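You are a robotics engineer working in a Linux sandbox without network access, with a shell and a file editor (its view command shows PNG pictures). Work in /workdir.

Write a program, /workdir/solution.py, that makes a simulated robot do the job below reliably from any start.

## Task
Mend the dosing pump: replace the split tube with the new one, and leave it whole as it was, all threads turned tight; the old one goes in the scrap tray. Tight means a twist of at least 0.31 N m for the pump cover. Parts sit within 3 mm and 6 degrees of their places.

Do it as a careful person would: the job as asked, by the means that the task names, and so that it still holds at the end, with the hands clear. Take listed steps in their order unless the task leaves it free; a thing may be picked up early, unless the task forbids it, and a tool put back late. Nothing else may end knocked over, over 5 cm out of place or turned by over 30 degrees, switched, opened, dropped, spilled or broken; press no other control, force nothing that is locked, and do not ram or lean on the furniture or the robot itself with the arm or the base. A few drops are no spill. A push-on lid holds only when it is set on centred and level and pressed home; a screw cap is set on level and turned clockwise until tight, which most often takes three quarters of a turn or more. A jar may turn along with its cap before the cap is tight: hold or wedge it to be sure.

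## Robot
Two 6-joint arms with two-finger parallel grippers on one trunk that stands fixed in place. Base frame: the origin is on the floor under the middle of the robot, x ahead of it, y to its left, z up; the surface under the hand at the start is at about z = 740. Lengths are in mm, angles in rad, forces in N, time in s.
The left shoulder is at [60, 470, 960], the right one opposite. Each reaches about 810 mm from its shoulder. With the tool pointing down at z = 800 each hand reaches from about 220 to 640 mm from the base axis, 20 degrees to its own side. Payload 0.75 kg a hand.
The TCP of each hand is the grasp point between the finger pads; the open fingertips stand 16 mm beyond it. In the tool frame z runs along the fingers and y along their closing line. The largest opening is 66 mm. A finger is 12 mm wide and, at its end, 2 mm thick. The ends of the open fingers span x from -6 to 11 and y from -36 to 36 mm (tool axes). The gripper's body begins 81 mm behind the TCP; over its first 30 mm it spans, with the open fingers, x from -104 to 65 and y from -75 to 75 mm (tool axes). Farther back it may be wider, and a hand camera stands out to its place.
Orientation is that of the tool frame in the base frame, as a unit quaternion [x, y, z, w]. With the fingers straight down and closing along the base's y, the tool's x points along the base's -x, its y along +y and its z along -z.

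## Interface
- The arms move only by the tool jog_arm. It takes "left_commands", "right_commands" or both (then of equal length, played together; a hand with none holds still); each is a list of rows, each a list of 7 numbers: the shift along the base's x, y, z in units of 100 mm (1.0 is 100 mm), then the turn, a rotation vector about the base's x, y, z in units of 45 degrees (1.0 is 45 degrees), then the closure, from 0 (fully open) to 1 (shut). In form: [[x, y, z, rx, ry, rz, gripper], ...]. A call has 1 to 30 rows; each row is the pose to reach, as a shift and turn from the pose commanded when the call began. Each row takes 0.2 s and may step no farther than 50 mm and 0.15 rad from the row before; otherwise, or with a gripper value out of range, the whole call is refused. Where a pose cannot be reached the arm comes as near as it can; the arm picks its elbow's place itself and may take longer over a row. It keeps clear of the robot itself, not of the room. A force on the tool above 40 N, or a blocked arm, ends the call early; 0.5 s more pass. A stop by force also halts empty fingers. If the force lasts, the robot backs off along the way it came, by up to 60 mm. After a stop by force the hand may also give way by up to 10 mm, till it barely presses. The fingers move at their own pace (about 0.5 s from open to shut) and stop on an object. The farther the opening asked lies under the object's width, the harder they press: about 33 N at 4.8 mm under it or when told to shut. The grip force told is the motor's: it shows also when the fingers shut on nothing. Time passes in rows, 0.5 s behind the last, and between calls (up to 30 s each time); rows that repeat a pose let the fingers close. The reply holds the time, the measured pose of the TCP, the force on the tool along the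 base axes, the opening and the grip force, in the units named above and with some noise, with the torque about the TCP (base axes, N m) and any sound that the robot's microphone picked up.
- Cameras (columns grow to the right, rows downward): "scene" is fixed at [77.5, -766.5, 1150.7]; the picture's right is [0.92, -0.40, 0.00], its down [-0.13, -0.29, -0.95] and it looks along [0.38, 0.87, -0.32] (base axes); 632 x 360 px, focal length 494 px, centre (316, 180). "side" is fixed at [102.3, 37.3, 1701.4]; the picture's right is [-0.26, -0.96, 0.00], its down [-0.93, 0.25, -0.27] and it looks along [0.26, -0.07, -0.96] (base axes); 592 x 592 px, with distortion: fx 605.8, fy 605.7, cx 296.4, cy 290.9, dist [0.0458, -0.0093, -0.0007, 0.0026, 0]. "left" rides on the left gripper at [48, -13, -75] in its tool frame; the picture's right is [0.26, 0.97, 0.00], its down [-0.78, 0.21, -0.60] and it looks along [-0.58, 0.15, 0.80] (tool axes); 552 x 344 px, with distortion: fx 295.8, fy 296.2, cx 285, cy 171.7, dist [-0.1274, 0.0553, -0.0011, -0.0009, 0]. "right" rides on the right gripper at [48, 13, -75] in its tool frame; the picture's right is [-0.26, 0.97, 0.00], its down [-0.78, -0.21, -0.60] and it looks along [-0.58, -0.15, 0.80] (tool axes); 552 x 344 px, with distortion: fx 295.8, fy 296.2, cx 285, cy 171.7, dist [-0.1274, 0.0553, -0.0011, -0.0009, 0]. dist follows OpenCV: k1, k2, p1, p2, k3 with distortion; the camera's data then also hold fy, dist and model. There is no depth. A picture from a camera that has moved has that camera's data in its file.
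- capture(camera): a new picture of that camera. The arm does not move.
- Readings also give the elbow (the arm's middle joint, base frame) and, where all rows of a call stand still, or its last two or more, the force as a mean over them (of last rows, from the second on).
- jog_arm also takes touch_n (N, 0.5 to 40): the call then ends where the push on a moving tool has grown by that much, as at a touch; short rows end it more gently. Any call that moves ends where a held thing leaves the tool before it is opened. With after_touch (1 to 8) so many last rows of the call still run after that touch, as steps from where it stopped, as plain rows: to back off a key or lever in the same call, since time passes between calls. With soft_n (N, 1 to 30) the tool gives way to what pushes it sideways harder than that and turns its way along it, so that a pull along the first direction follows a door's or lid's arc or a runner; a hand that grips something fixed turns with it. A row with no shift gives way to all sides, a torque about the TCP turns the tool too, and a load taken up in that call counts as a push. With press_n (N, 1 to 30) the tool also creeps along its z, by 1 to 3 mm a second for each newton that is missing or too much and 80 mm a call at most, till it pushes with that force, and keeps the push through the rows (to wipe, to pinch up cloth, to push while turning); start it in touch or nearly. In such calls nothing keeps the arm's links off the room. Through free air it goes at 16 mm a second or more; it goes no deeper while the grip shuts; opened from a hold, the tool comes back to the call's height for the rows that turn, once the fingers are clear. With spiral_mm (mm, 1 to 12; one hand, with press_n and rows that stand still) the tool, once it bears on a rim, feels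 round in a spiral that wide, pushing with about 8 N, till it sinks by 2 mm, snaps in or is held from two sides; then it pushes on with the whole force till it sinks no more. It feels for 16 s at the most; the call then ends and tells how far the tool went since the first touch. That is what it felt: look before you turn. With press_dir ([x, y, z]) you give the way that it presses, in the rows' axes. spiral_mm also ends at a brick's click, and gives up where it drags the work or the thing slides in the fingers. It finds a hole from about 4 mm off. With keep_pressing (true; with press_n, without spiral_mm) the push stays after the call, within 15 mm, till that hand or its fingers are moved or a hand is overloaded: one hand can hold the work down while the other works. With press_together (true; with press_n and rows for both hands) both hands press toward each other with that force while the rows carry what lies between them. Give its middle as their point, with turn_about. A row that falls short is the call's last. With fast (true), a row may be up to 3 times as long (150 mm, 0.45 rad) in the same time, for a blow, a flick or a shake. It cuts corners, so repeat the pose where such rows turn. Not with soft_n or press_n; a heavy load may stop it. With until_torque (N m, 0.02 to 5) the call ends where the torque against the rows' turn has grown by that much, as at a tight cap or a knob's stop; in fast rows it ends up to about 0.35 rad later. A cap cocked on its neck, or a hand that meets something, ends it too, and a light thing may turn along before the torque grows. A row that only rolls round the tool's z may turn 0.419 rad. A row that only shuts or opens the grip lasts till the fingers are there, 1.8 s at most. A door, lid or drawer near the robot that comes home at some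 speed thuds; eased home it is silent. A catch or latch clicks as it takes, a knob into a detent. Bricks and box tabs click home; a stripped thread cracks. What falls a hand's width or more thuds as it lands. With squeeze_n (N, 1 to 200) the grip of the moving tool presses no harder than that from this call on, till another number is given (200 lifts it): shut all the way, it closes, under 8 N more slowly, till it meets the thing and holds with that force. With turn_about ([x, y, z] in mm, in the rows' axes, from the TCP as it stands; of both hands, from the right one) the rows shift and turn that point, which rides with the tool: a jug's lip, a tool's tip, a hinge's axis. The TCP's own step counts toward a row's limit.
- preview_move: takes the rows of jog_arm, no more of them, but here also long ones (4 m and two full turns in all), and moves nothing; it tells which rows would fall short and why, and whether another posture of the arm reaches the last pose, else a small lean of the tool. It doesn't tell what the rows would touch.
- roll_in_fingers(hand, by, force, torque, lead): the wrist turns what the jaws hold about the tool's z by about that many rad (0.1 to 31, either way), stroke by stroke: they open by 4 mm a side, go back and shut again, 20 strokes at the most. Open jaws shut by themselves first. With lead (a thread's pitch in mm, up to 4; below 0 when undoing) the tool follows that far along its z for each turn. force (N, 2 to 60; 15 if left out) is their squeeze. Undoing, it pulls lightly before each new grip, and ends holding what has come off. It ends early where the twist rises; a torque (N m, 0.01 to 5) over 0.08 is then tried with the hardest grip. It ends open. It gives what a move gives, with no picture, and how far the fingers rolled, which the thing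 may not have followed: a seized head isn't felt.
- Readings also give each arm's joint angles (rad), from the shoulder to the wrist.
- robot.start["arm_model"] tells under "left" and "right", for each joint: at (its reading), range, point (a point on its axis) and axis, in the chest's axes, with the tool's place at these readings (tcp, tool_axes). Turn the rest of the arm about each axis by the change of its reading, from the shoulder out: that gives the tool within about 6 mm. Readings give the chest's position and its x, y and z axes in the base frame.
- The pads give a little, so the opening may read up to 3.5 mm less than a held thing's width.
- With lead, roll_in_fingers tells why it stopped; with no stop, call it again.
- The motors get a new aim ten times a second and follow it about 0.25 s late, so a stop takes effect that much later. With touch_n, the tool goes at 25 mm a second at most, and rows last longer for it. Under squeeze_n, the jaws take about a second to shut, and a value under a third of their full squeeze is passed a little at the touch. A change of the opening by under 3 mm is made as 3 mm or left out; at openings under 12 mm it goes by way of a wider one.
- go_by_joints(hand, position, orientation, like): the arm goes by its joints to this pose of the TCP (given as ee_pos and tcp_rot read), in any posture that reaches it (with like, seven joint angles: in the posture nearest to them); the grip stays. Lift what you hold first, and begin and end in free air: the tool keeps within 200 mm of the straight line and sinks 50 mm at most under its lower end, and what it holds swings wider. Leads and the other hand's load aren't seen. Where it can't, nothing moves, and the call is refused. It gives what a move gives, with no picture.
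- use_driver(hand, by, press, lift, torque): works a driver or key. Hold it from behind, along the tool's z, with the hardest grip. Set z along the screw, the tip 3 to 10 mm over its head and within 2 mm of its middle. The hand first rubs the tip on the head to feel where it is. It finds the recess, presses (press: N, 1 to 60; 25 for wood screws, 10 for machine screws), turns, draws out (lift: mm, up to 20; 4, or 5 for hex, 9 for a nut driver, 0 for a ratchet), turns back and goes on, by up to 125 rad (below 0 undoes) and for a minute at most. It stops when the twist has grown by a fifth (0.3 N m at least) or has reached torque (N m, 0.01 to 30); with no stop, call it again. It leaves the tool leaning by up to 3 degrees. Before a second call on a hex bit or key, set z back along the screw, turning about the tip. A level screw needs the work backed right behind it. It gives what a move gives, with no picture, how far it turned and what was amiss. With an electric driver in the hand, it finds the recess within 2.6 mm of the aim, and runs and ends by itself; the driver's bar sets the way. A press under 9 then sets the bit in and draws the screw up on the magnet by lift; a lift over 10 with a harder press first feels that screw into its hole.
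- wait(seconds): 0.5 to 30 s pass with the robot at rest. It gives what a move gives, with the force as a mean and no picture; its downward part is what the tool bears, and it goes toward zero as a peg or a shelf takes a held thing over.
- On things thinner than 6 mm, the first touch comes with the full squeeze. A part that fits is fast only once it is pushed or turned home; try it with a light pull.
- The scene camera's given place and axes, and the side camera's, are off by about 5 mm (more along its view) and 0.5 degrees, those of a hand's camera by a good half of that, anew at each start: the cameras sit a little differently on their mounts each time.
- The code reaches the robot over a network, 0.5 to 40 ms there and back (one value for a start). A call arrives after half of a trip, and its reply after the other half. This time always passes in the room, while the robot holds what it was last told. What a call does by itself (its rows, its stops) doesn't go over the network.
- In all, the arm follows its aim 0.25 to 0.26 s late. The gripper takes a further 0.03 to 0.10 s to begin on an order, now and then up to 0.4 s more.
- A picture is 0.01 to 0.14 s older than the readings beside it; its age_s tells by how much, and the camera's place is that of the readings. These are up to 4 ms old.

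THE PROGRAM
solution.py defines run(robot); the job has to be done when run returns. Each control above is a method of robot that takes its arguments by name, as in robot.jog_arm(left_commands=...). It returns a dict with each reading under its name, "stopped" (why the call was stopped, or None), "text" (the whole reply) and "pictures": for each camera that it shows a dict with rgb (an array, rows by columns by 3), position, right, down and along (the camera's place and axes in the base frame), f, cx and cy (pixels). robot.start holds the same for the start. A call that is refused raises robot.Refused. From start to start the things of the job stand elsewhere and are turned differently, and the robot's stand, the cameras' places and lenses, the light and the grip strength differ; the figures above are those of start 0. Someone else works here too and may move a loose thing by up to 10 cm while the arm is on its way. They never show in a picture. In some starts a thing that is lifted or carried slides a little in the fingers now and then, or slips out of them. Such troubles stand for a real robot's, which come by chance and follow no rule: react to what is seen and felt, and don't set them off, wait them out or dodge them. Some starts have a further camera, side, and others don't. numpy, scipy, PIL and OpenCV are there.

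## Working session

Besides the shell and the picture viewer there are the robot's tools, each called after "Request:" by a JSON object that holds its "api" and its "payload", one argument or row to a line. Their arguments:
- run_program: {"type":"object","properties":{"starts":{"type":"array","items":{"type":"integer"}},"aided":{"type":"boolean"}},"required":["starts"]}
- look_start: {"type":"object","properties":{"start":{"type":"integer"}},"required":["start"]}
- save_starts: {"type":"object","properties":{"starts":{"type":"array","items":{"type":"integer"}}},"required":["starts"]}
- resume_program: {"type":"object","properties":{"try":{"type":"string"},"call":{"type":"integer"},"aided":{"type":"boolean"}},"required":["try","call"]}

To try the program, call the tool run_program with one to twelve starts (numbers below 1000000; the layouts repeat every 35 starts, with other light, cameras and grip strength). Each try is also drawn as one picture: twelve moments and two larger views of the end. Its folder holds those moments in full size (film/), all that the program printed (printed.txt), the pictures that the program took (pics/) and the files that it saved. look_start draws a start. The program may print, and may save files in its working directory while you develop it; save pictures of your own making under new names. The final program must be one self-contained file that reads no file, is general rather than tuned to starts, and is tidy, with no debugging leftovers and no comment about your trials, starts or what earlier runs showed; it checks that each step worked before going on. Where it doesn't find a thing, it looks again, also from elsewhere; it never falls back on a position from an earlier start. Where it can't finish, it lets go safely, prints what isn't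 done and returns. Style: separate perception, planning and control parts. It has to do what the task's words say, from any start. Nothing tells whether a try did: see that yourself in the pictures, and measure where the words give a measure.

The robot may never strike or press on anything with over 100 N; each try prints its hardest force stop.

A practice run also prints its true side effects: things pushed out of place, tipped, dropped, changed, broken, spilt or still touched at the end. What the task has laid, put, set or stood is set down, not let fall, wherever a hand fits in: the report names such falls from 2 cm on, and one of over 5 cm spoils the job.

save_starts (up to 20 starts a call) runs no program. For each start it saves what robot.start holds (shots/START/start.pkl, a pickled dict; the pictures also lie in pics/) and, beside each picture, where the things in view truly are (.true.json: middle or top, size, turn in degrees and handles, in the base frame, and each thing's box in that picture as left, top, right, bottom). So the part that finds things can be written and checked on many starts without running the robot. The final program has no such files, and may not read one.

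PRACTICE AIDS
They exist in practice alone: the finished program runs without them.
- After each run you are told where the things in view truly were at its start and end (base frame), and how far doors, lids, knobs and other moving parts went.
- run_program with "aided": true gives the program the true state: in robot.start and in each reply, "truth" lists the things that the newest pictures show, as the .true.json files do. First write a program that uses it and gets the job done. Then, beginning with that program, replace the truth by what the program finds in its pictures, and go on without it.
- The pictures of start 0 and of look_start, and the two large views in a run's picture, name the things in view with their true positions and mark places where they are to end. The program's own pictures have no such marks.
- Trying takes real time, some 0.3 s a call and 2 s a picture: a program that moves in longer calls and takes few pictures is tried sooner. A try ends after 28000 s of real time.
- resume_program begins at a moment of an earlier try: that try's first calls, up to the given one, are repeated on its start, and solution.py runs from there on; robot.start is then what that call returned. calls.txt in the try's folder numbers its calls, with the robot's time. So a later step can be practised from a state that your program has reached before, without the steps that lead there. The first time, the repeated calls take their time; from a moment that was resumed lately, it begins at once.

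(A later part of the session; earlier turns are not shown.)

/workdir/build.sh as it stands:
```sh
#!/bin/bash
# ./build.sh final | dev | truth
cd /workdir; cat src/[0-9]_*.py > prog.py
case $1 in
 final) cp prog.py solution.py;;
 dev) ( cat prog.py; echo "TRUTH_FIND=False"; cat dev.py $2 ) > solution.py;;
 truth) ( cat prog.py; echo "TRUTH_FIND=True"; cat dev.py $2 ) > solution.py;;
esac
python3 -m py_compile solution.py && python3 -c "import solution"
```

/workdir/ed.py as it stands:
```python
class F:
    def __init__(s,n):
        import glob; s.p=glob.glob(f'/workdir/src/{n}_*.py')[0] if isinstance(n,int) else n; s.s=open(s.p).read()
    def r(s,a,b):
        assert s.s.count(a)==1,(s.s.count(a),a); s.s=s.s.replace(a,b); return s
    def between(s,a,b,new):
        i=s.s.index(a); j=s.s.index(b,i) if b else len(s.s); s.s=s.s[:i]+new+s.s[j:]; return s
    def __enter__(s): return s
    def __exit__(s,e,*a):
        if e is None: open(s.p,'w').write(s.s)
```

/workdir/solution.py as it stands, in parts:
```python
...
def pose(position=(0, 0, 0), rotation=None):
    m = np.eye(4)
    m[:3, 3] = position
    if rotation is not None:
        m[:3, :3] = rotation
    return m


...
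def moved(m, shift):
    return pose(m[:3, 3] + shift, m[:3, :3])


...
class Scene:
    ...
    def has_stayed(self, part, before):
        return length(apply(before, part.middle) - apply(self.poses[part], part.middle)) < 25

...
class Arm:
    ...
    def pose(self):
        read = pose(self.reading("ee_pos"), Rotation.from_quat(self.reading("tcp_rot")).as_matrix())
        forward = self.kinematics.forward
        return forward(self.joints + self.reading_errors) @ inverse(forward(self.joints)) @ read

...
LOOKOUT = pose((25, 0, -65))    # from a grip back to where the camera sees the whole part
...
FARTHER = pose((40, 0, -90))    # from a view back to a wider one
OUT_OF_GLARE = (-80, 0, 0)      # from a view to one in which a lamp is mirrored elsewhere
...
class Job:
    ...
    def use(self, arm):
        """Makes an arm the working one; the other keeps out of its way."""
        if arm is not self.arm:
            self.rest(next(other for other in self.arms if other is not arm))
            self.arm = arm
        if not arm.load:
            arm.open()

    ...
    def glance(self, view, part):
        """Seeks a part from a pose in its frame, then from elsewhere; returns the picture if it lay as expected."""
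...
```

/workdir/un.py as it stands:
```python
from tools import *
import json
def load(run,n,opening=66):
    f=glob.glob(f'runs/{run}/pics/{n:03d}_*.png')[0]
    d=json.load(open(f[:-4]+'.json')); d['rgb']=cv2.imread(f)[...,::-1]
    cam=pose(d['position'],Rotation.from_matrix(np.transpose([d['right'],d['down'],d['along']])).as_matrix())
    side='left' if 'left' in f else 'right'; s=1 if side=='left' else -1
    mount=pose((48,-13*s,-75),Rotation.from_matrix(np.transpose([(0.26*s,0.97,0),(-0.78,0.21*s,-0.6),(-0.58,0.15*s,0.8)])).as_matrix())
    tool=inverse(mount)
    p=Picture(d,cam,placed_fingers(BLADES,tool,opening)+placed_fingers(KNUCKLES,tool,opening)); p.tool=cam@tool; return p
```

```bash
cd /workdir && cat > /tmp/e.py <<'E'
from ed import F
with F(5) as f:
    f.r('''    def glance(self, view, part):
        """Seeks a part from a pose in its frame, then from elsewhere; returns the picture if it lay as expected."""
        scene, before = self.scene, self.scene.poses[part]
        for tool in (before @ view, before @ view @ FARTHER, moved(before @ view @ FARTHER, OUT_OF_GLARE)):
''','''    def glance(self, view, part, any_view):
        """Seeks a part from a pose in its frame, then from elsewhere.

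        Returns the picture if the part lay as expected and, unless any view will do, was seen from that pose.
        """
        scene, before = self.scene, self.scene.poses[part]
        wanted = before @ view
        for tool in (wanted, wanted @ FARTHER, moved(wanted @ FARTHER, OUT_OF_GLARE)):
''')
    f.r('''return picture if scene.has_stayed(part, before) else None''','''return picture if scene.has_stayed(part, before) and (any_view or tool is wanted) else None''')
    f.r('''        for _ in range(4):
            self.use(arm)
            picture = self.glance(view, part)''','''        for attempt in range(4):
            self.use(arm)
            picture = self.glance(view, part, any_view=attempt > 0)''')
    f.r("self.glance(hold @ LOOKOUT, part)","self.glance(hold @ LOOKOUT, part, any_view=attempt > 1)")
E
PYTHONPATH=. python3 /tmp/e.py && ./build.sh final; awk 'length>120' solution.py | wc -l; python3 un.py; grep -n "glance(" solution.py; cp solution.py final_v12.py
```

```text
0
1367:    def glance(self, view, part, any_view):
1387:            picture = self.glance(view, part, any_view=attempt > 0)
1483:                seen = self.glance(hold @ LOOKOUT, part, any_view=attempt > 1)
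```

Request:
{"api": "run_program", "payload": {
  "starts": [298,306,307,308,309,310,311,312,313,314,315,316]
}}

```text
start 298: the program ran to its end; ended at 529 s after 387 calls; force stops 0; side effects: none; picture: runs/106_start298/film.png
truly, at the start (base frame, mm): dosing pump middle [421.0, 28.0, 789.0], turned -70.0 degrees; new tube middle [393.0, 170.0, 760.0], turned -93.0 degrees; pump rotor middle [436.0, 33.0, 825.0], turned -70.0 degrees; pump cover middle [436.0, 33.0, 849.0], turned -70.0 degrees; split tube middle [410.0, 24.0, 822.0], turned -70.0 degrees; scrap tray top [432.0, -141.0, 749.0], turned -93.0 degrees; scrap tray middle [432.0, -141.0, 760.0], turned -93.0 degrees; service tray middle [451.0, 6.0, 748.0], turned -93.0 degrees; blue coupling middle [411.0, -391.0, 748.0], turned 0.0 degrees; red coupling middle [497.0, -381.0, 748.0], turned 0.0 degrees; detergent pack middle [615.0, -404.0, 822.0], turned -90.0 degrees
truly, at the end (base frame, mm): dosing pump middle [423.0, 27.0, 789.0], turned -70.0 degrees; new tube middle [413.0, 23.0, 822.0], turned -71.0 degrees; pump rotor middle [437.0, 32.0, 825.0], turned -68.0 degrees; pump cover middle [437.0, 32.0, 850.0], turned -68.0 degrees; split tube middle [435.0, -142.0, 764.0], turned -94.0 degrees; scrap tray top [433.0, -142.0, 749.0], turned -93.0 degrees; blue coupling middle [411.0, -391.0, 748.0], turned 0.0 degrees; red coupling middle [368.0, -501.0, 748.0], turned 0.0 degrees; black plug middle [325.0, -533.0, 748.0], turned -180.0 degrees; red coupling middle [497.0, -381.0, 748.0], turned 0.0 degrees; scrap tray middle [433.0, -142.0, 760.0], turned -93.0 degrees; blue coupling middle [454.0, -551.0, 748.0], turned 0.0 degrees; detergent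 pack middle [615.0, -404.0, 822.0], turned -90.0 degrees; rinse aid pack middle [615.0, -505.0, 822.0], turned -90.0 degrees; blue hose middle [412.0, -625.0, 744.0]; red hose middle [497.0, -615.0, 744.0]
Done: find the parts.
Done: take the cover off.
Done: take the rotor out.
Done: put the split tube in the scrap tray.
Done: fit the new tube.
Done: fit the rotor.
Done: screw the cover on tight.

start 306: the program ran to its end; ended at 534 s after 377 calls; force stops 0; side effects: none; picture: runs/106_start306/film.png
truly, at the start (base frame, mm): dosing pump middle [369.0, 68.0, 789.0], turned -79.0 degrees; new tube middle [353.0, 235.0, 760.0], turned -87.0 degrees; pump rotor middle [384.0, 71.0, 825.0], turned -79.0 degrees; pump cover middle [384.0, 71.0, 849.0], turned -79.0 degrees; split tube middle [357.0, 66.0, 822.0], turned -79.0 degrees; scrap tray top [400.0, -92.0, 749.0], turned -87.0 degrees; scrap tray middle [400.0, -92.0, 760.0], turned -87.0 degrees; service tray middle [402.0, 56.0, 748.0], turned -87.0 degrees; blue coupling middle [361.0, -341.0, 748.0], turned 0.0 degrees; red coupling middle [447.0, -331.0, 748.0], turned 0.0 degrees; detergent pack middle [564.0, -355.0, 822.0], turned -90.0 degrees; pump leaflet middle [691.0, 158.0, 873.0], turned -85.0 degrees
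truly, at the end (base frame, mm): dosing pump middle [371.0, 67.0, 789.0], turned -78.0 degrees; new tube middle [360.0, 65.0, 822.0], turned -78.0 degrees; pump rotor middle [385.0, 71.0, 825.0], turned -77.0 degrees; pump cover middle [385.0, 70.0, 850.0], turned -77.0 degrees; split tube middle [404.0, -92.0, 764.0], turned -87.0 degrees; scrap tray top [401.0, -93.0, 749.0], turned -87.0 degrees; blue coupling middle [361.0, -341.0, 748.0], turned 0.0 degrees; red coupling middle [318.0, -451.0, 748.0], turned 0.0 degrees; black plug middle [275.0, -483.0, 748.0], turned 180.0 degrees; red coupling middle [447.0, -331.0, 748.0], turned 0.0 degrees; blue coupling middle [404.0, -501.0, 748.0], turned 0.0 degrees; detergent pack middle [564.0, -355.0, 822.0], turned -90.0 degrees; rinse aid pack middle [564.0, -456.0, 822.0], turned -90.0 degrees; blue hose middle [362.0, -575.0, 744.0]; red hose middle [447.0, -565.0, 744.0]; scrap tray middle [401.0, -93.0, 760.0], turned -87.0 degrees
Done: find the parts.
Done: take the cover off.
Done: take the rotor out.
Done: put the split tube in the scrap tray.
Done: fit the new tube.
Done: fit the rotor.
Done: screw the cover on tight.

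start 307: the program ran to its end; ended at 514 s after 375 calls; force stops 0; side effects: none; picture: runs/106_start307/film.png
truly, at the start (base frame, mm): dosing pump middle [437.0, 87.0, 789.0], turned -87.0 degrees; new tube middle [422.0, 261.0, 760.0], turned -104.0 degrees; pump rotor middle [452.0, 88.0, 825.0], turned -87.0 degrees; pump cover middle [452.0, 88.0, 849.0], turned -87.0 degrees; split tube middle [424.0, 86.0, 822.0], turned -87.0 degrees; scrap tray top [395.0, -55.0, 749.0], turned -90.0 degrees; scrap tray middle [395.0, -55.0, 760.0], turned -90.0 degrees; service tray middle [406.0, 93.0, 748.0], turned -90.0 degrees; pump leaflet middle [724.0, 132.0, 873.0], turned -79.0 degrees; blue coupling middle [361.0, -341.0, 748.0], turned 0.0 degrees; red coupling middle [447.0, -331.0, 748.0], turned 0.0 degrees
truly, at the end (base frame, mm): dosing pump middle [438.0, 85.0, 789.0], turned -87.0 degrees; new tube middle [428.0, 84.0, 822.0], turned -87.0 degrees; pump rotor middle [453.0, 86.0, 825.0], turned -85.0 degrees; pump cover middle [453.0, 86.0, 850.0], turned -82.0 degrees; split tube middle [397.0, -53.0, 764.0], turned -91.0 degrees; scrap tray top [397.0, -56.0, 749.0], turned -90.0 degrees; blue coupling middle [361.0, -341.0, 748.0], turned 0.0 degrees; red coupling middle [318.0, -451.0, 748.0], turned 0.0 degrees; red coupling middle [447.0, -331.0, 748.0], turned 0.0 degrees; black plug middle [275.0, -483.0, 748.0], turned -180.0 degrees; detergent pack middle [565.0, -354.0, 822.0], turned -90.0 degrees; blue coupling middle [404.0, -501.0, 748.0], turned 0.0 degrees; rinse aid pack middle [565.0, -455.0, 822.0], turned -90.0 degrees; blue hose middle [362.0, -575.0, 744.0]; red hose middle [447.0,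 -565.0, 744.0]; service tray middle [407.0, 92.0, 748.0], turned -90.0 degrees
Done: find the parts.
Done: take the cover off.
Done: take the rotor out.
Done: put the split tube in the scrap tray.
Done: fit the new tube.
Done: fit the rotor.
Done: screw the cover on tight.

start 308: the program ran to its end; ended at 505 s after 335 calls; force stops 0; side effects: none; picture: runs/106_start308/film.png
truly, at the start (base frame, mm): dosing pump middle [472.0, 53.0, 789.0], turned -107.0 degrees; new tube middle [445.0, 208.0, 760.0], turned -93.0 degrees; pump rotor middle [486.0, 49.0, 825.0], turned -107.0 degrees; pump cover middle [486.0, 49.0, 849.0], turned -107.0 degrees; split tube middle [460.0, 57.0, 822.0], turned -107.0 degrees; scrap tray top [487.0, -102.0, 749.0], turned -93.0 degrees; scrap tray middle [487.0, -102.0, 760.0], turned -93.0 degrees; service tray middle [504.0, 45.0, 748.0], turned -93.0 degrees; blue coupling middle [461.0, -341.0, 748.0], turned 0.0 degrees; red coupling middle [547.0, -331.0, 748.0], turned 0.0 degrees
truly, at the end (base frame, mm): dosing pump middle [476.0, 52.0, 789.0], turned -110.0 degrees; new tube middle [466.0, 55.0, 822.0], turned -109.0 degrees; pump rotor middle [491.0, 47.0, 825.0], turned -110.0 degrees; pump cover middle [490.0, 47.0, 850.0], turned -108.0 degrees; split tube middle [490.0, -103.0, 764.0], turned -93.0 degrees; scrap tray top [488.0, -103.0, 749.0], turned -93.0 degrees; red coupling middle [418.0, -451.0, 748.0], turned 0.0 degrees; blue coupling middle [461.0, -341.0, 748.0], turned 0.0 degrees; black plug middle [375.0, -483.0, 748.0], turned -180.0 degrees; red coupling middle [547.0, -331.0, 748.0], turned 0.0 degrees; blue coupling middle [504.0, -501.0, 748.0],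 turned 0.0 degrees; blue hose middle [462.0, -575.0, 744.0]; scrap tray middle [488.0, -103.0, 760.0], turned -93.0 degrees; detergent pack middle [665.0, -354.0, 822.0], turned -90.0 degrees; rinse aid pack middle [665.0, -455.0, 822.0], turned -90.0 degrees; red hose middle [547.0, -565.0, 744.0]
Done: find the parts.
Done: take the cover off.
Done: take the rotor out.
Done: put the split tube in the scrap tray.
Done: fit the new tube.
Done: fit the rotor.
Done: screw the cover on tight.

start 309: the program ran to its end; ended at 564 s after 398 calls; force stops 0; side effects: none; picture: runs/106_start309/film.png
truly, at the start (base frame, mm): dosing pump middle [470.0, 42.0, 789.0], turned -90.0 degrees; new tube middle [451.0, 172.0, 760.0], turned -89.0 degrees; pump rotor middle [485.0, 42.0, 825.0], turned -90.0 degrees; pump cover middle [485.0, 42.0, 849.0], turned -90.0 degrees; split tube middle [458.0, 42.0, 822.0], turned -90.0 degrees; scrap tray top [512.0, -135.0, 749.0], turned -89.0 degrees; service tray middle [520.0, 13.0, 748.0], turned -89.0 degrees; scrap tray middle [512.0, -135.0, 760.0], turned -89.0 degrees; blue coupling middle [461.0, -391.0, 748.0], turned 0.0 degrees
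truly, at the end (base frame, mm): dosing pump middle [472.0, 41.0, 789.0], turned -90.0 degrees; new tube middle [462.0, 41.0, 822.0], turned -90.0 degrees; pump rotor middle [488.0, 41.0, 825.0], turned -90.0 degrees; pump cover middle [487.0, 41.0, 850.0], turned -90.0 degrees; split tube middle [513.0, -139.0, 764.0], turned -91.0 degrees; scrap tray top [514.0, -136.0, 749.0], turned -89.0 degrees; blue coupling middle [461.0, -391.0, 748.0], turned 0.0 degrees; red coupling middle [418.0, -501.0, 748.0], turned 0.0 degrees; black plug middle [375.0, -533.0, 748.0], turned 180.0 degrees; red coupling middle [547.0, -381.0, 748.0], turned 0.0 degrees; blue coupling middle [504.0, -551.0, 748.0], turned 0.0 degrees; scrap tray middle [514.0, -136.0, 760.0], turned -89.0 degrees; blue hose middle [462.0, -625.0, 744.0]; detergent pack middle [664.0, -404.0, 822.0], turned -90.0 degrees
Done: find the parts.
Done: take the cover off.
Done: take the rotor out.
Done: put the split tube in the scrap tray.
Done: fit the new tube.
Done: fit the rotor.
Done: screw the cover on tight.

start 310: the program ran to its end; ended at 498 s after 366 calls; force stops 0; side effects: none; picture: runs/106_start310/film.png
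truly, at the start (base frame, mm): dosing pump middle [428.0, -54.0, 789.0], turned -92.0 degrees; new tube middle [383.0, 75.0, 760.0], turned -89.0 degrees; pump rotor middle [443.0, -54.0, 825.0], turned -92.0 degrees; pump cover middle [443.0, -54.0, 849.0], turned -92.0 degrees; split tube middle [415.0, -53.0, 822.0], turned -92.0 degrees; scrap tray top [448.0, -232.0, 749.0], turned -89.0 degrees; scrap tray middle [448.0, -232.0, 760.0], turned -89.0 degrees; detergent pack middle [614.0, -454.0, 822.0], turned -90.0 degrees; blue coupling middle [411.0, -441.0, 748.0], turned 0.0 degrees; red coupling middle [497.0, -431.0, 748.0], turned 0.0 degrees; rinse aid pack middle [614.0, -555.0, 822.0], turned -90.0 degrees; red coupling middle [368.0, -551.0, 748.0], turned 0.0 degrees; service tray middle [454.0, -83.0, 748.0], turned -89.0 degrees; blue coupling middle [454.0, -601.0, 748.0], turned 0.0 degrees; black plug middle [325.0, -583.0, 748.0], turned 180.0 degrees; red hose middle [497.0, -665.0, 744.0]
truly, at the end (base frame, mm): dosing pump middle [428.0, -53.0, 789.0], turned -92.0 degrees; new tube middle [418.0, -53.0, 822.0], turned -92.0 degrees; pump rotor middle [443.0, -54.0, 825.0], turned -91.0 degrees; pump cover middle [443.0, -54.0, 850.0], turned -91.0 degrees; split tube middle [451.0, -235.0, 764.0], turned -88.0 degrees; scrap tray top [448.0, -231.0, 749.0], turned -89.0 degrees; blue coupling middle [411.0, -441.0, 748.0], turned 0.0 degrees; scrap tray middle [448.0, -231.0, 760.0], turned -89.0 degrees; red coupling middle [497.0, -431.0, 748.0], turned 0.0 degrees; red coupling middle [368.0, -551.0, 748.0], turned 0.0 degrees; black plug middle [325.0, -583.0, 748.0], turned 180.0 degrees; detergent pack middle [614.0,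 -454.0, 822.0], turned -90.0 degrees; service tray middle [454.0, -83.0, 748.0], turned -89.0 degrees; rinse aid pack middle [614.0, -555.0, 822.0], turned -90.0 degrees
Done: find the parts.
Done: take the cover off.
Done: take the rotor out.
Done: put the split tube in the scrap tray.
Done: fit the new tube.
Done: fit the rotor.
Done: screw the cover on tight.

start 311: the program ran to its end; ended at 558 s after 396 calls; force stops 0; side effects: none; picture: runs/106_start311/film.png
truly, at the start (base frame, mm): dosing pump middle [409.0, 33.0, 789.0], turned -100.0 degrees; new tube middle [349.0, 175.0, 760.0], turned -93.0 degrees; pump rotor middle [424.0, 30.0, 825.0], turned -100.0 degrees; pump cover middle [424.0, 30.0, 849.0], turned -100.0 degrees; split tube middle [397.0, 35.0, 822.0], turned -100.0 degrees; scrap tray top [389.0, -135.0, 749.0], turned -93.0 degrees; scrap tray middle [389.0, -135.0, 760.0], turned -93.0 degrees; service tray middle [407.0, 12.0, 748.0], turned -93.0 degrees; blue coupling middle [361.0, -391.0, 748.0], turned 0.0 degrees; red coupling middle [447.0, -381.0, 748.0], turned 0.0 degrees; detergent pack middle [565.0, -404.0, 822.0], turned -90.0 degrees; pump leaflet middle [715.0, 55.0, 873.0], turned -89.0 degrees
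truly, at the end (base frame, mm): dosing pump middle [410.0, 31.0, 789.0], turned -101.0 degrees; new tube middle [400.0, 33.0, 822.0], turned -100.0 degrees; pump rotor middle [425.0, 28.0, 825.0], turned -96.0 degrees; pump cover middle [425.0, 28.0, 850.0], turned -99.0 degrees; split tube middle [389.0, -137.0, 764.0], turned -93.0 degrees; scrap tray top [390.0, -136.0, 749.0], turned -93.0 degrees; blue coupling middle [361.0, -391.0, 748.0], turned 0.0 degrees; red coupling middle [318.0, -501.0, 748.0], turned 0.0 degrees; red coupling middle [447.0, -381.0, 748.0], turned 0.0 degrees; black plug middle [275.0, -533.0, 748.0], turned -180.0 degrees; detergent pack middle [565.0, -404.0, 822.0], turned -90.0 degrees; blue coupling middle [404.0, -551.0, 748.0], turned 0.0 degrees; scrap tray middle [390.0, -136.0, 760.0], turned -93.0 degrees; rinse aid pack middle [565.0, -505.0, 822.0], turned -90.0 degrees; blue hose middle [362.0, -625.0, 744.0]; red hose middle [447.0, -615.0, 744.0]
Done: find the parts.
Done: take the cover off.
Done: take the rotor out.
Done: put the split tube in the scrap tray.
Setback: the new tube is not where it was.
Done: fit the new tube.
Done: fit the rotor.
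Done: screw the cover on tight.

start 312: the program ran to its end; ended at 521 s after 368 calls; force stops 0; side effects: none; picture: runs/106_start312/film.png
truly, at the start (base frame, mm): dosing pump middle [418.0, 6.0, 789.0], turned -89.0 degrees; new tube middle [328.0, 132.0, 760.0], turned -87.0 degrees; pump rotor middle [433.0, 6.0, 825.0], turned -89.0 degrees; pump cover middle [433.0, 6.0, 849.0], turned -89.0 degrees; split tube middle [406.0, 6.0, 822.0], turned -89.0 degrees; scrap tray top [403.0, -172.0, 749.0], turned -87.0 degrees; scrap tray middle [403.0, -172.0, 760.0], turned -87.0 degrees; service tray middle [404.0, -23.0, 748.0], turned -87.0 degrees; pump leaflet middle [685.0, -14.0, 873.0], turned -87.0 degrees; blue coupling middle [361.0, -491.0, 748.0], turned 0.0 degrees
truly, at the end (base frame, mm): dosing pump middle [419.0, 5.0, 789.0], turned -89.0 degrees; new tube middle [409.0, 5.0, 822.0], turned -89.0 degrees; pump rotor middle [434.0, 5.0, 825.0], turned -89.0 degrees; pump cover middle [434.0, 5.0, 850.0], turned -89.0 degrees; split tube middle [403.0, -176.0, 764.0], turned -87.0 degrees; scrap tray top [403.0, -173.0, 749.0], turned -87.0 degrees; blue coupling middle [361.0, -491.0, 748.0], turned 0.0 degrees; scrap tray middle [403.0, -173.0, 760.0], turned -87.0 degrees; red coupling middle [447.0, -481.0, 748.0], turned 0.0 degrees; detergent pack middle [564.0, -505.0, 822.0], turned -90.0 degrees; red coupling middle [318.0, -601.0, 748.0], turned 0.0 degrees; black plug middle [275.0, -633.0, 748.0], turned 180.0 degrees; rinse aid pack middle [564.0, -606.0, 822.0], turned -90.0 degrees; blue coupling middle [404.0, -651.0, 748.0], turned 0.0 degrees; service tray middle [405.0, -25.0, 748.0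], turned -87.0 degrees
Done: find the parts.
Done: take the cover off.
Done: take the rotor out.
Done: put the split tube in the scrap tray.
Done: fit the new tube.
Done: fit the rotor.
Done: screw the cover on tight.

start 313: the program ran to its end; ended at 526 s after 371 calls; force stops 0; side effects: none; picture: runs/106_start313/film.png
truly, at the start (base frame, mm): dosing pump middle [395.0, 121.0, 789.0], turned -80.0 degrees; new tube middle [334.0, 271.0, 760.0], turned -91.0 degrees; pump rotor middle [410.0, 124.0, 825.0], turned -80.0 degrees; pump cover middle [410.0, 124.0, 849.0], turned -80.0 degrees; split tube middle [383.0, 119.0, 822.0], turned -80.0 degrees; scrap tray top [388.0, -38.0, 749.0], turned -91.0 degrees; scrap tray middle [388.0, -38.0, 760.0], turned -91.0 degrees; service tray middle [400.0, 110.0, 748.0], turned -91.0 degrees; blue coupling middle [361.0, -341.0, 748.0], turned 0.0 degrees; red coupling middle [447.0, -331.0, 748.0], turned 0.0 degrees; detergent pack middle [564.0, -355.0, 822.0], turned -90.0 degrees; pump leaflet middle [711.0, 88.0, 873.0], turned -99.0 degrees
truly, at the end (base frame, mm): dosing pump middle [396.0, 120.0, 789.0], turned -80.0 degrees; new tube middle [386.0, 118.0, 822.0], turned -80.0 degrees; pump rotor middle [411.0, 123.0, 825.0], turned -77.0 degrees; pump cover middle [411.0, 123.0, 850.0], turned -79.0 degrees; split tube middle [389.0, -38.0, 764.0], turned -90.0 degrees; scrap tray top [389.0, -39.0, 749.0], turned -91.0 degrees; blue coupling middle [361.0, -341.0, 748.0], turned 0.0 degrees; red coupling middle [318.0, -451.0, 748.0], turned 0.0 degrees; red coupling middle [447.0, -331.0, 748.0], turned 0.0 degrees; black plug middle [275.0, -483.0, 748.0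], turned 180.0 degrees; detergent pack middle [564.0, -355.0, 822.0], turned -90.0 degrees; blue coupling middle [404.0, -501.0, 748.0], turned 0.0 degrees; rinse aid pack middle [564.0, -456.0, 822.0], turned -90.0 degrees; blue hose middle [362.0, -575.0, 744.0]; service tray middle [400.0, 109.0, 748.0], turned -91.0 degrees; red hose middle [447.0, -565.0, 744.0]
Done: find the parts.
Done: take the cover off.
Setback: the rotor slipped out of the fingers.
Done: take the rotor out.
Done: put the split tube in the scrap tray.
Done: fit the new tube.
Done: fit the rotor.
Done: screw the cover on tight.

start 314: the program ran to its end; ended at 535 s after 372 calls; force stops 0; side effects: none; picture: runs/106_start314/film.png
truly, at the start (base frame, mm): dosing pump middle [422.0, -14.0, 789.0], turned -95.0 degrees; new tube middle [340.0, 153.0, 760.0], turned -92.0 degrees; pump rotor middle [437.0, -15.0, 825.0], turned -95.0 degrees; pump cover middle [437.0, -15.0, 849.0], turned -95.0 degrees; split tube middle [409.0, -13.0, 822.0], turned -95.0 degrees; scrap tray top [389.0, -157.0, 749.0], turned -92.0 degrees; scrap tray middle [389.0, -157.0, 760.0], turned -92.0 degrees; service tray middle [403.0, -9.0, 748.0], turned -92.0 degrees; blue coupling middle [361.0, -391.0, 748.0], turned 0.0 degrees; red coupling middle [447.0, -381.0, 748.0], turned 0.0 degrees; detergent pack middle [565.0, -404.0, 822.0], turned -90.0 degrees; pump leaflet middle [708.0, 27.0, 873.0], turned -82.0 degrees; red coupling middle [318.0, -501.0, 748.0], turned 0.0 degrees; rinse aid pack middle [565.0, -505.0, 822.0], turned -90.0 degrees; blue coupling middle [404.0, -551.0, 748.0], turned 0.0 degrees
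truly, at the end (base frame, mm): dosing pump middle [423.0, -13.0, 789.0], turned -95.0 degrees; new tube middle [412.0, -12.0, 822.0], turned -96.0 degrees; pump rotor middle [438.0, -15.0, 825.0], turned -97.0 degrees; pump cover middle [438.0, -15.0, 850.0], turned -94.0 degrees; split tube middle [387.0, -158.0, 764.0], turned -92.0 degrees; scrap tray top [390.0, -156.0, 749.0], turned -92.0 degrees; blue coupling middle [361.0, -391.0, 748.0], turned 0.0 degrees; red coupling middle [318.0, -501.0, 748.0], turned 0.0 degrees; red coupling middle [447.0, -381.0, 748.0], turned 0.0 degrees; black plug middle [275.0, -533.0, 748.0], turned -180.0 degrees; detergent pack middle [565.0, -404.0, 822.0], turned -90.0 degrees; scrap tray middle [390.0, -156.0, 760.0], turned -92.0 degrees; blue coupling middle [404.0, -551.0, 748.0], turned 0.0 degrees; rinse aid pack middle [565.0, -505.0, 822.0], turned -90.0 degrees; blue hose middle [362.0, -625.0, 744.0]; red hose middle [447.0, -615.0, 744.0]
Done: find the parts.
Done: take the cover off.
Done: take the rotor out.
Done: put the split tube in the scrap tray.
Done: fit the new tube.
Done: fit the rotor.
Done: screw the cover on tight.

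start 315: the program ran to its end; ended at 550 s after 375 calls; force stops 0; side effects: none; picture: runs/106_start315/film.png
truly, at the start (base frame, mm): dosing pump middle [355.0, -15.0, 789.0], turned -91.0 degrees; new tube middle [329.0, 113.0, 760.0], turned -88.0 degrees; pump rotor middle [370.0, -15.0, 825.0], turned -91.0 degrees; pump cover middle [370.0, -15.0, 849.0], turned -91.0 degrees; split tube middle [342.0, -15.0, 822.0], turned -91.0 degrees; scrap tray top [397.0, -193.0, 749.0], turned -88.0 degrees; scrap tray middle [397.0, -193.0, 760.0], turned -88.0 degrees; service tray middle [402.0, -45.0, 748.0], turned -88.0 degrees; pump leaflet middle [710.0, -104.0, 873.0], turned -96.0 degrees; blue coupling middle [361.0, -491.0, 748.0], turned 0.0 degrees; red coupling middle [447.0, -481.0, 748.0], turned 0.0 degrees; detergent pack middle [564.0, -505.0, 822.0], turned -90.0 degrees
truly, at the end (base frame, mm): dosing pump middle [356.0, -14.0, 789.0], turned -91.0 degrees; new tube middle [345.0, -15.0, 822.0], turned -90.0 degrees; pump rotor middle [371.0, -15.0, 825.0], turned -94.0 degrees; pump cover middle [371.0, -15.0, 850.0], turned -90.0 degrees; split tube middle [397.0, -195.0, 764.0], turned -88.0 degrees; scrap tray top [398.0, -193.0, 749.0], turned -88.0 degrees; blue coupling middle [361.0, -491.0, 748.0], turned 0.0 degrees; scrap tray middle [398.0, -193.0, 760.0], turned -88.0 degrees; red coupling middle [447.0, -481.0, 748.0], turned 0.0 degrees; detergent pack middle [564.0, -505.0, 822.0], turned -90.0 degrees; red coupling middle [318.0, -601.0, 748.0], turned 0.0 degrees; black plug middle [275.0, -633.0, 748.0], turned 180.0 degrees; rinse aid pack middle [564.0, -606.0, 822.0], turned -90.0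 degrees; service tray middle [403.0, -45.0, 748.0], turned -88.0 degrees; blue coupling middle [404.0, -651.0, 748.0], turned 0.0 degrees
Done: find the parts.
Done: take the cover off.
Done: take the rotor out.
Done: put the split tube in the scrap tray.
Done: fit the new tube.
Done: fit the rotor.
Done: screw the cover on tight.

start 316: the program ran to its end; ended at 842 s after 578 calls; force stops 0; side effects: none; picture: runs/106_start316/film.png
truly, at the start (base frame, mm): dosing pump middle [433.0, -14.0, 789.0], turned -95.0 degrees; new tube middle [373.0, 136.0, 760.0], turned -90.0 degrees; pump rotor middle [448.0, -15.0, 825.0], turned -95.0 degrees; pump cover middle [448.0, -15.0, 849.0], turned -95.0 degrees; split tube middle [420.0, -13.0, 822.0], turned -95.0 degrees; scrap tray top [429.0, -172.0, 749.0], turned -90.0 degrees; scrap tray middle [429.0, -172.0, 760.0], turned -90.0 degrees; service tray middle [440.0, -24.0, 748.0], turned -90.0 degrees; blue coupling middle [411.0, -441.0, 748.0], turned 0.0 degrees; red coupling middle [497.0, -431.0, 748.0], turned 0.0 degrees
truly, at the end (base frame, mm): dosing pump middle [438.0, -15.0, 789.0], turned -96.0 degrees; new tube middle [427.0, -13.0, 822.0], turned -97.0 degrees; pump rotor middle [453.0, -16.0, 825.0], turned -96.0 degrees; pump cover middle [453.0, -16.0, 850.0], turned -98.0 degrees; split tube middle [431.0, -174.0, 764.0], turned -91.0 degrees; scrap tray top [431.0, -171.0, 749.0], turned -90.0 degrees; blue coupling middle [411.0, -441.0, 748.0], turned 0.0 degrees; red coupling middle [497.0, -431.0, 748.0], turned 0.0 degrees; red coupling middle [368.0, -551.0, 748.0], turned 0.0 degrees; scrap tray middle [431.0, -171.0, 760.0], turned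 -90.0 degrees; black plug middle [325.0, -583.0, 748.0], turned 180.0 degrees; detergent pack middle [614.0, -454.0, 822.0], turned -90.0 degrees; rinse aid pack middle [614.0, -555.0, 822.0], turned -90.0 degrees; blue hose middle [412.0, -675.0, 744.0]
Done: find the parts.
Done: take the cover off.
Done: take the rotor out.
Done: put the split tube in the scrap tray.
Done: fit the new tube.
Setback: the rotor is not where it was.
Done: fit the rotor.
Done: screw the cover on tight.
```

```bash
cd /workdir && cmp solution.py final_v12.py && echo same && wc -l solution.py && ls
```

```text
same
1914 solution.py
__pycache__
a1.py
a2.py
a3.py
a4.py
a5.py
a6.py
ba.py
ba2.py
ba3.py
ba4.py
build.sh
cand.pkl
cn.py
cov.py
cov2.py
cov3.py
cov4.py
cs.py
ctl.py
cv1.py
cv2_.py
cv3_.py
cy.py
dbg.py
dev.py
ds.pkl
ds.py
e1.py
ed.py
ev.py
exp
f1.py
f2.py
f3.pkl
f3.py
f4.py
f5.py
f6.py
final_v1.py
final_v10.py
final_v11.py
final_v12.py
final_v2.py
final_v3.py
final_v4.py
final_v5.py
final_v6.py
final_v7.py
final_v8.py
final_v9.py
fing.py
fr.py
fr2.py
fz.py
kin.py
lay.py
lg.sh
mg.py
mm.py
models.py
mont.py
mounts.pkl
mv.py
ov.py
ov2.py
ov3.py
pf.pkl
pf.py
pics
pm.py
pp.sh
prog.py
py.py
reach.py
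rect.py
rp.py
rp2.py
rp3.py
rp4.py
rp5.py
rp6.py
runs
ry.py
shots
solution.py
src
src_bak8
st.py
start0
summ.py
t1.py
t2.py
t3.py
t4.py
t5.py
tm.py
tools.py
tq.py
tri.py
tri2.py
un.py
v
vis.py
vis_old.py
zoom.py
```

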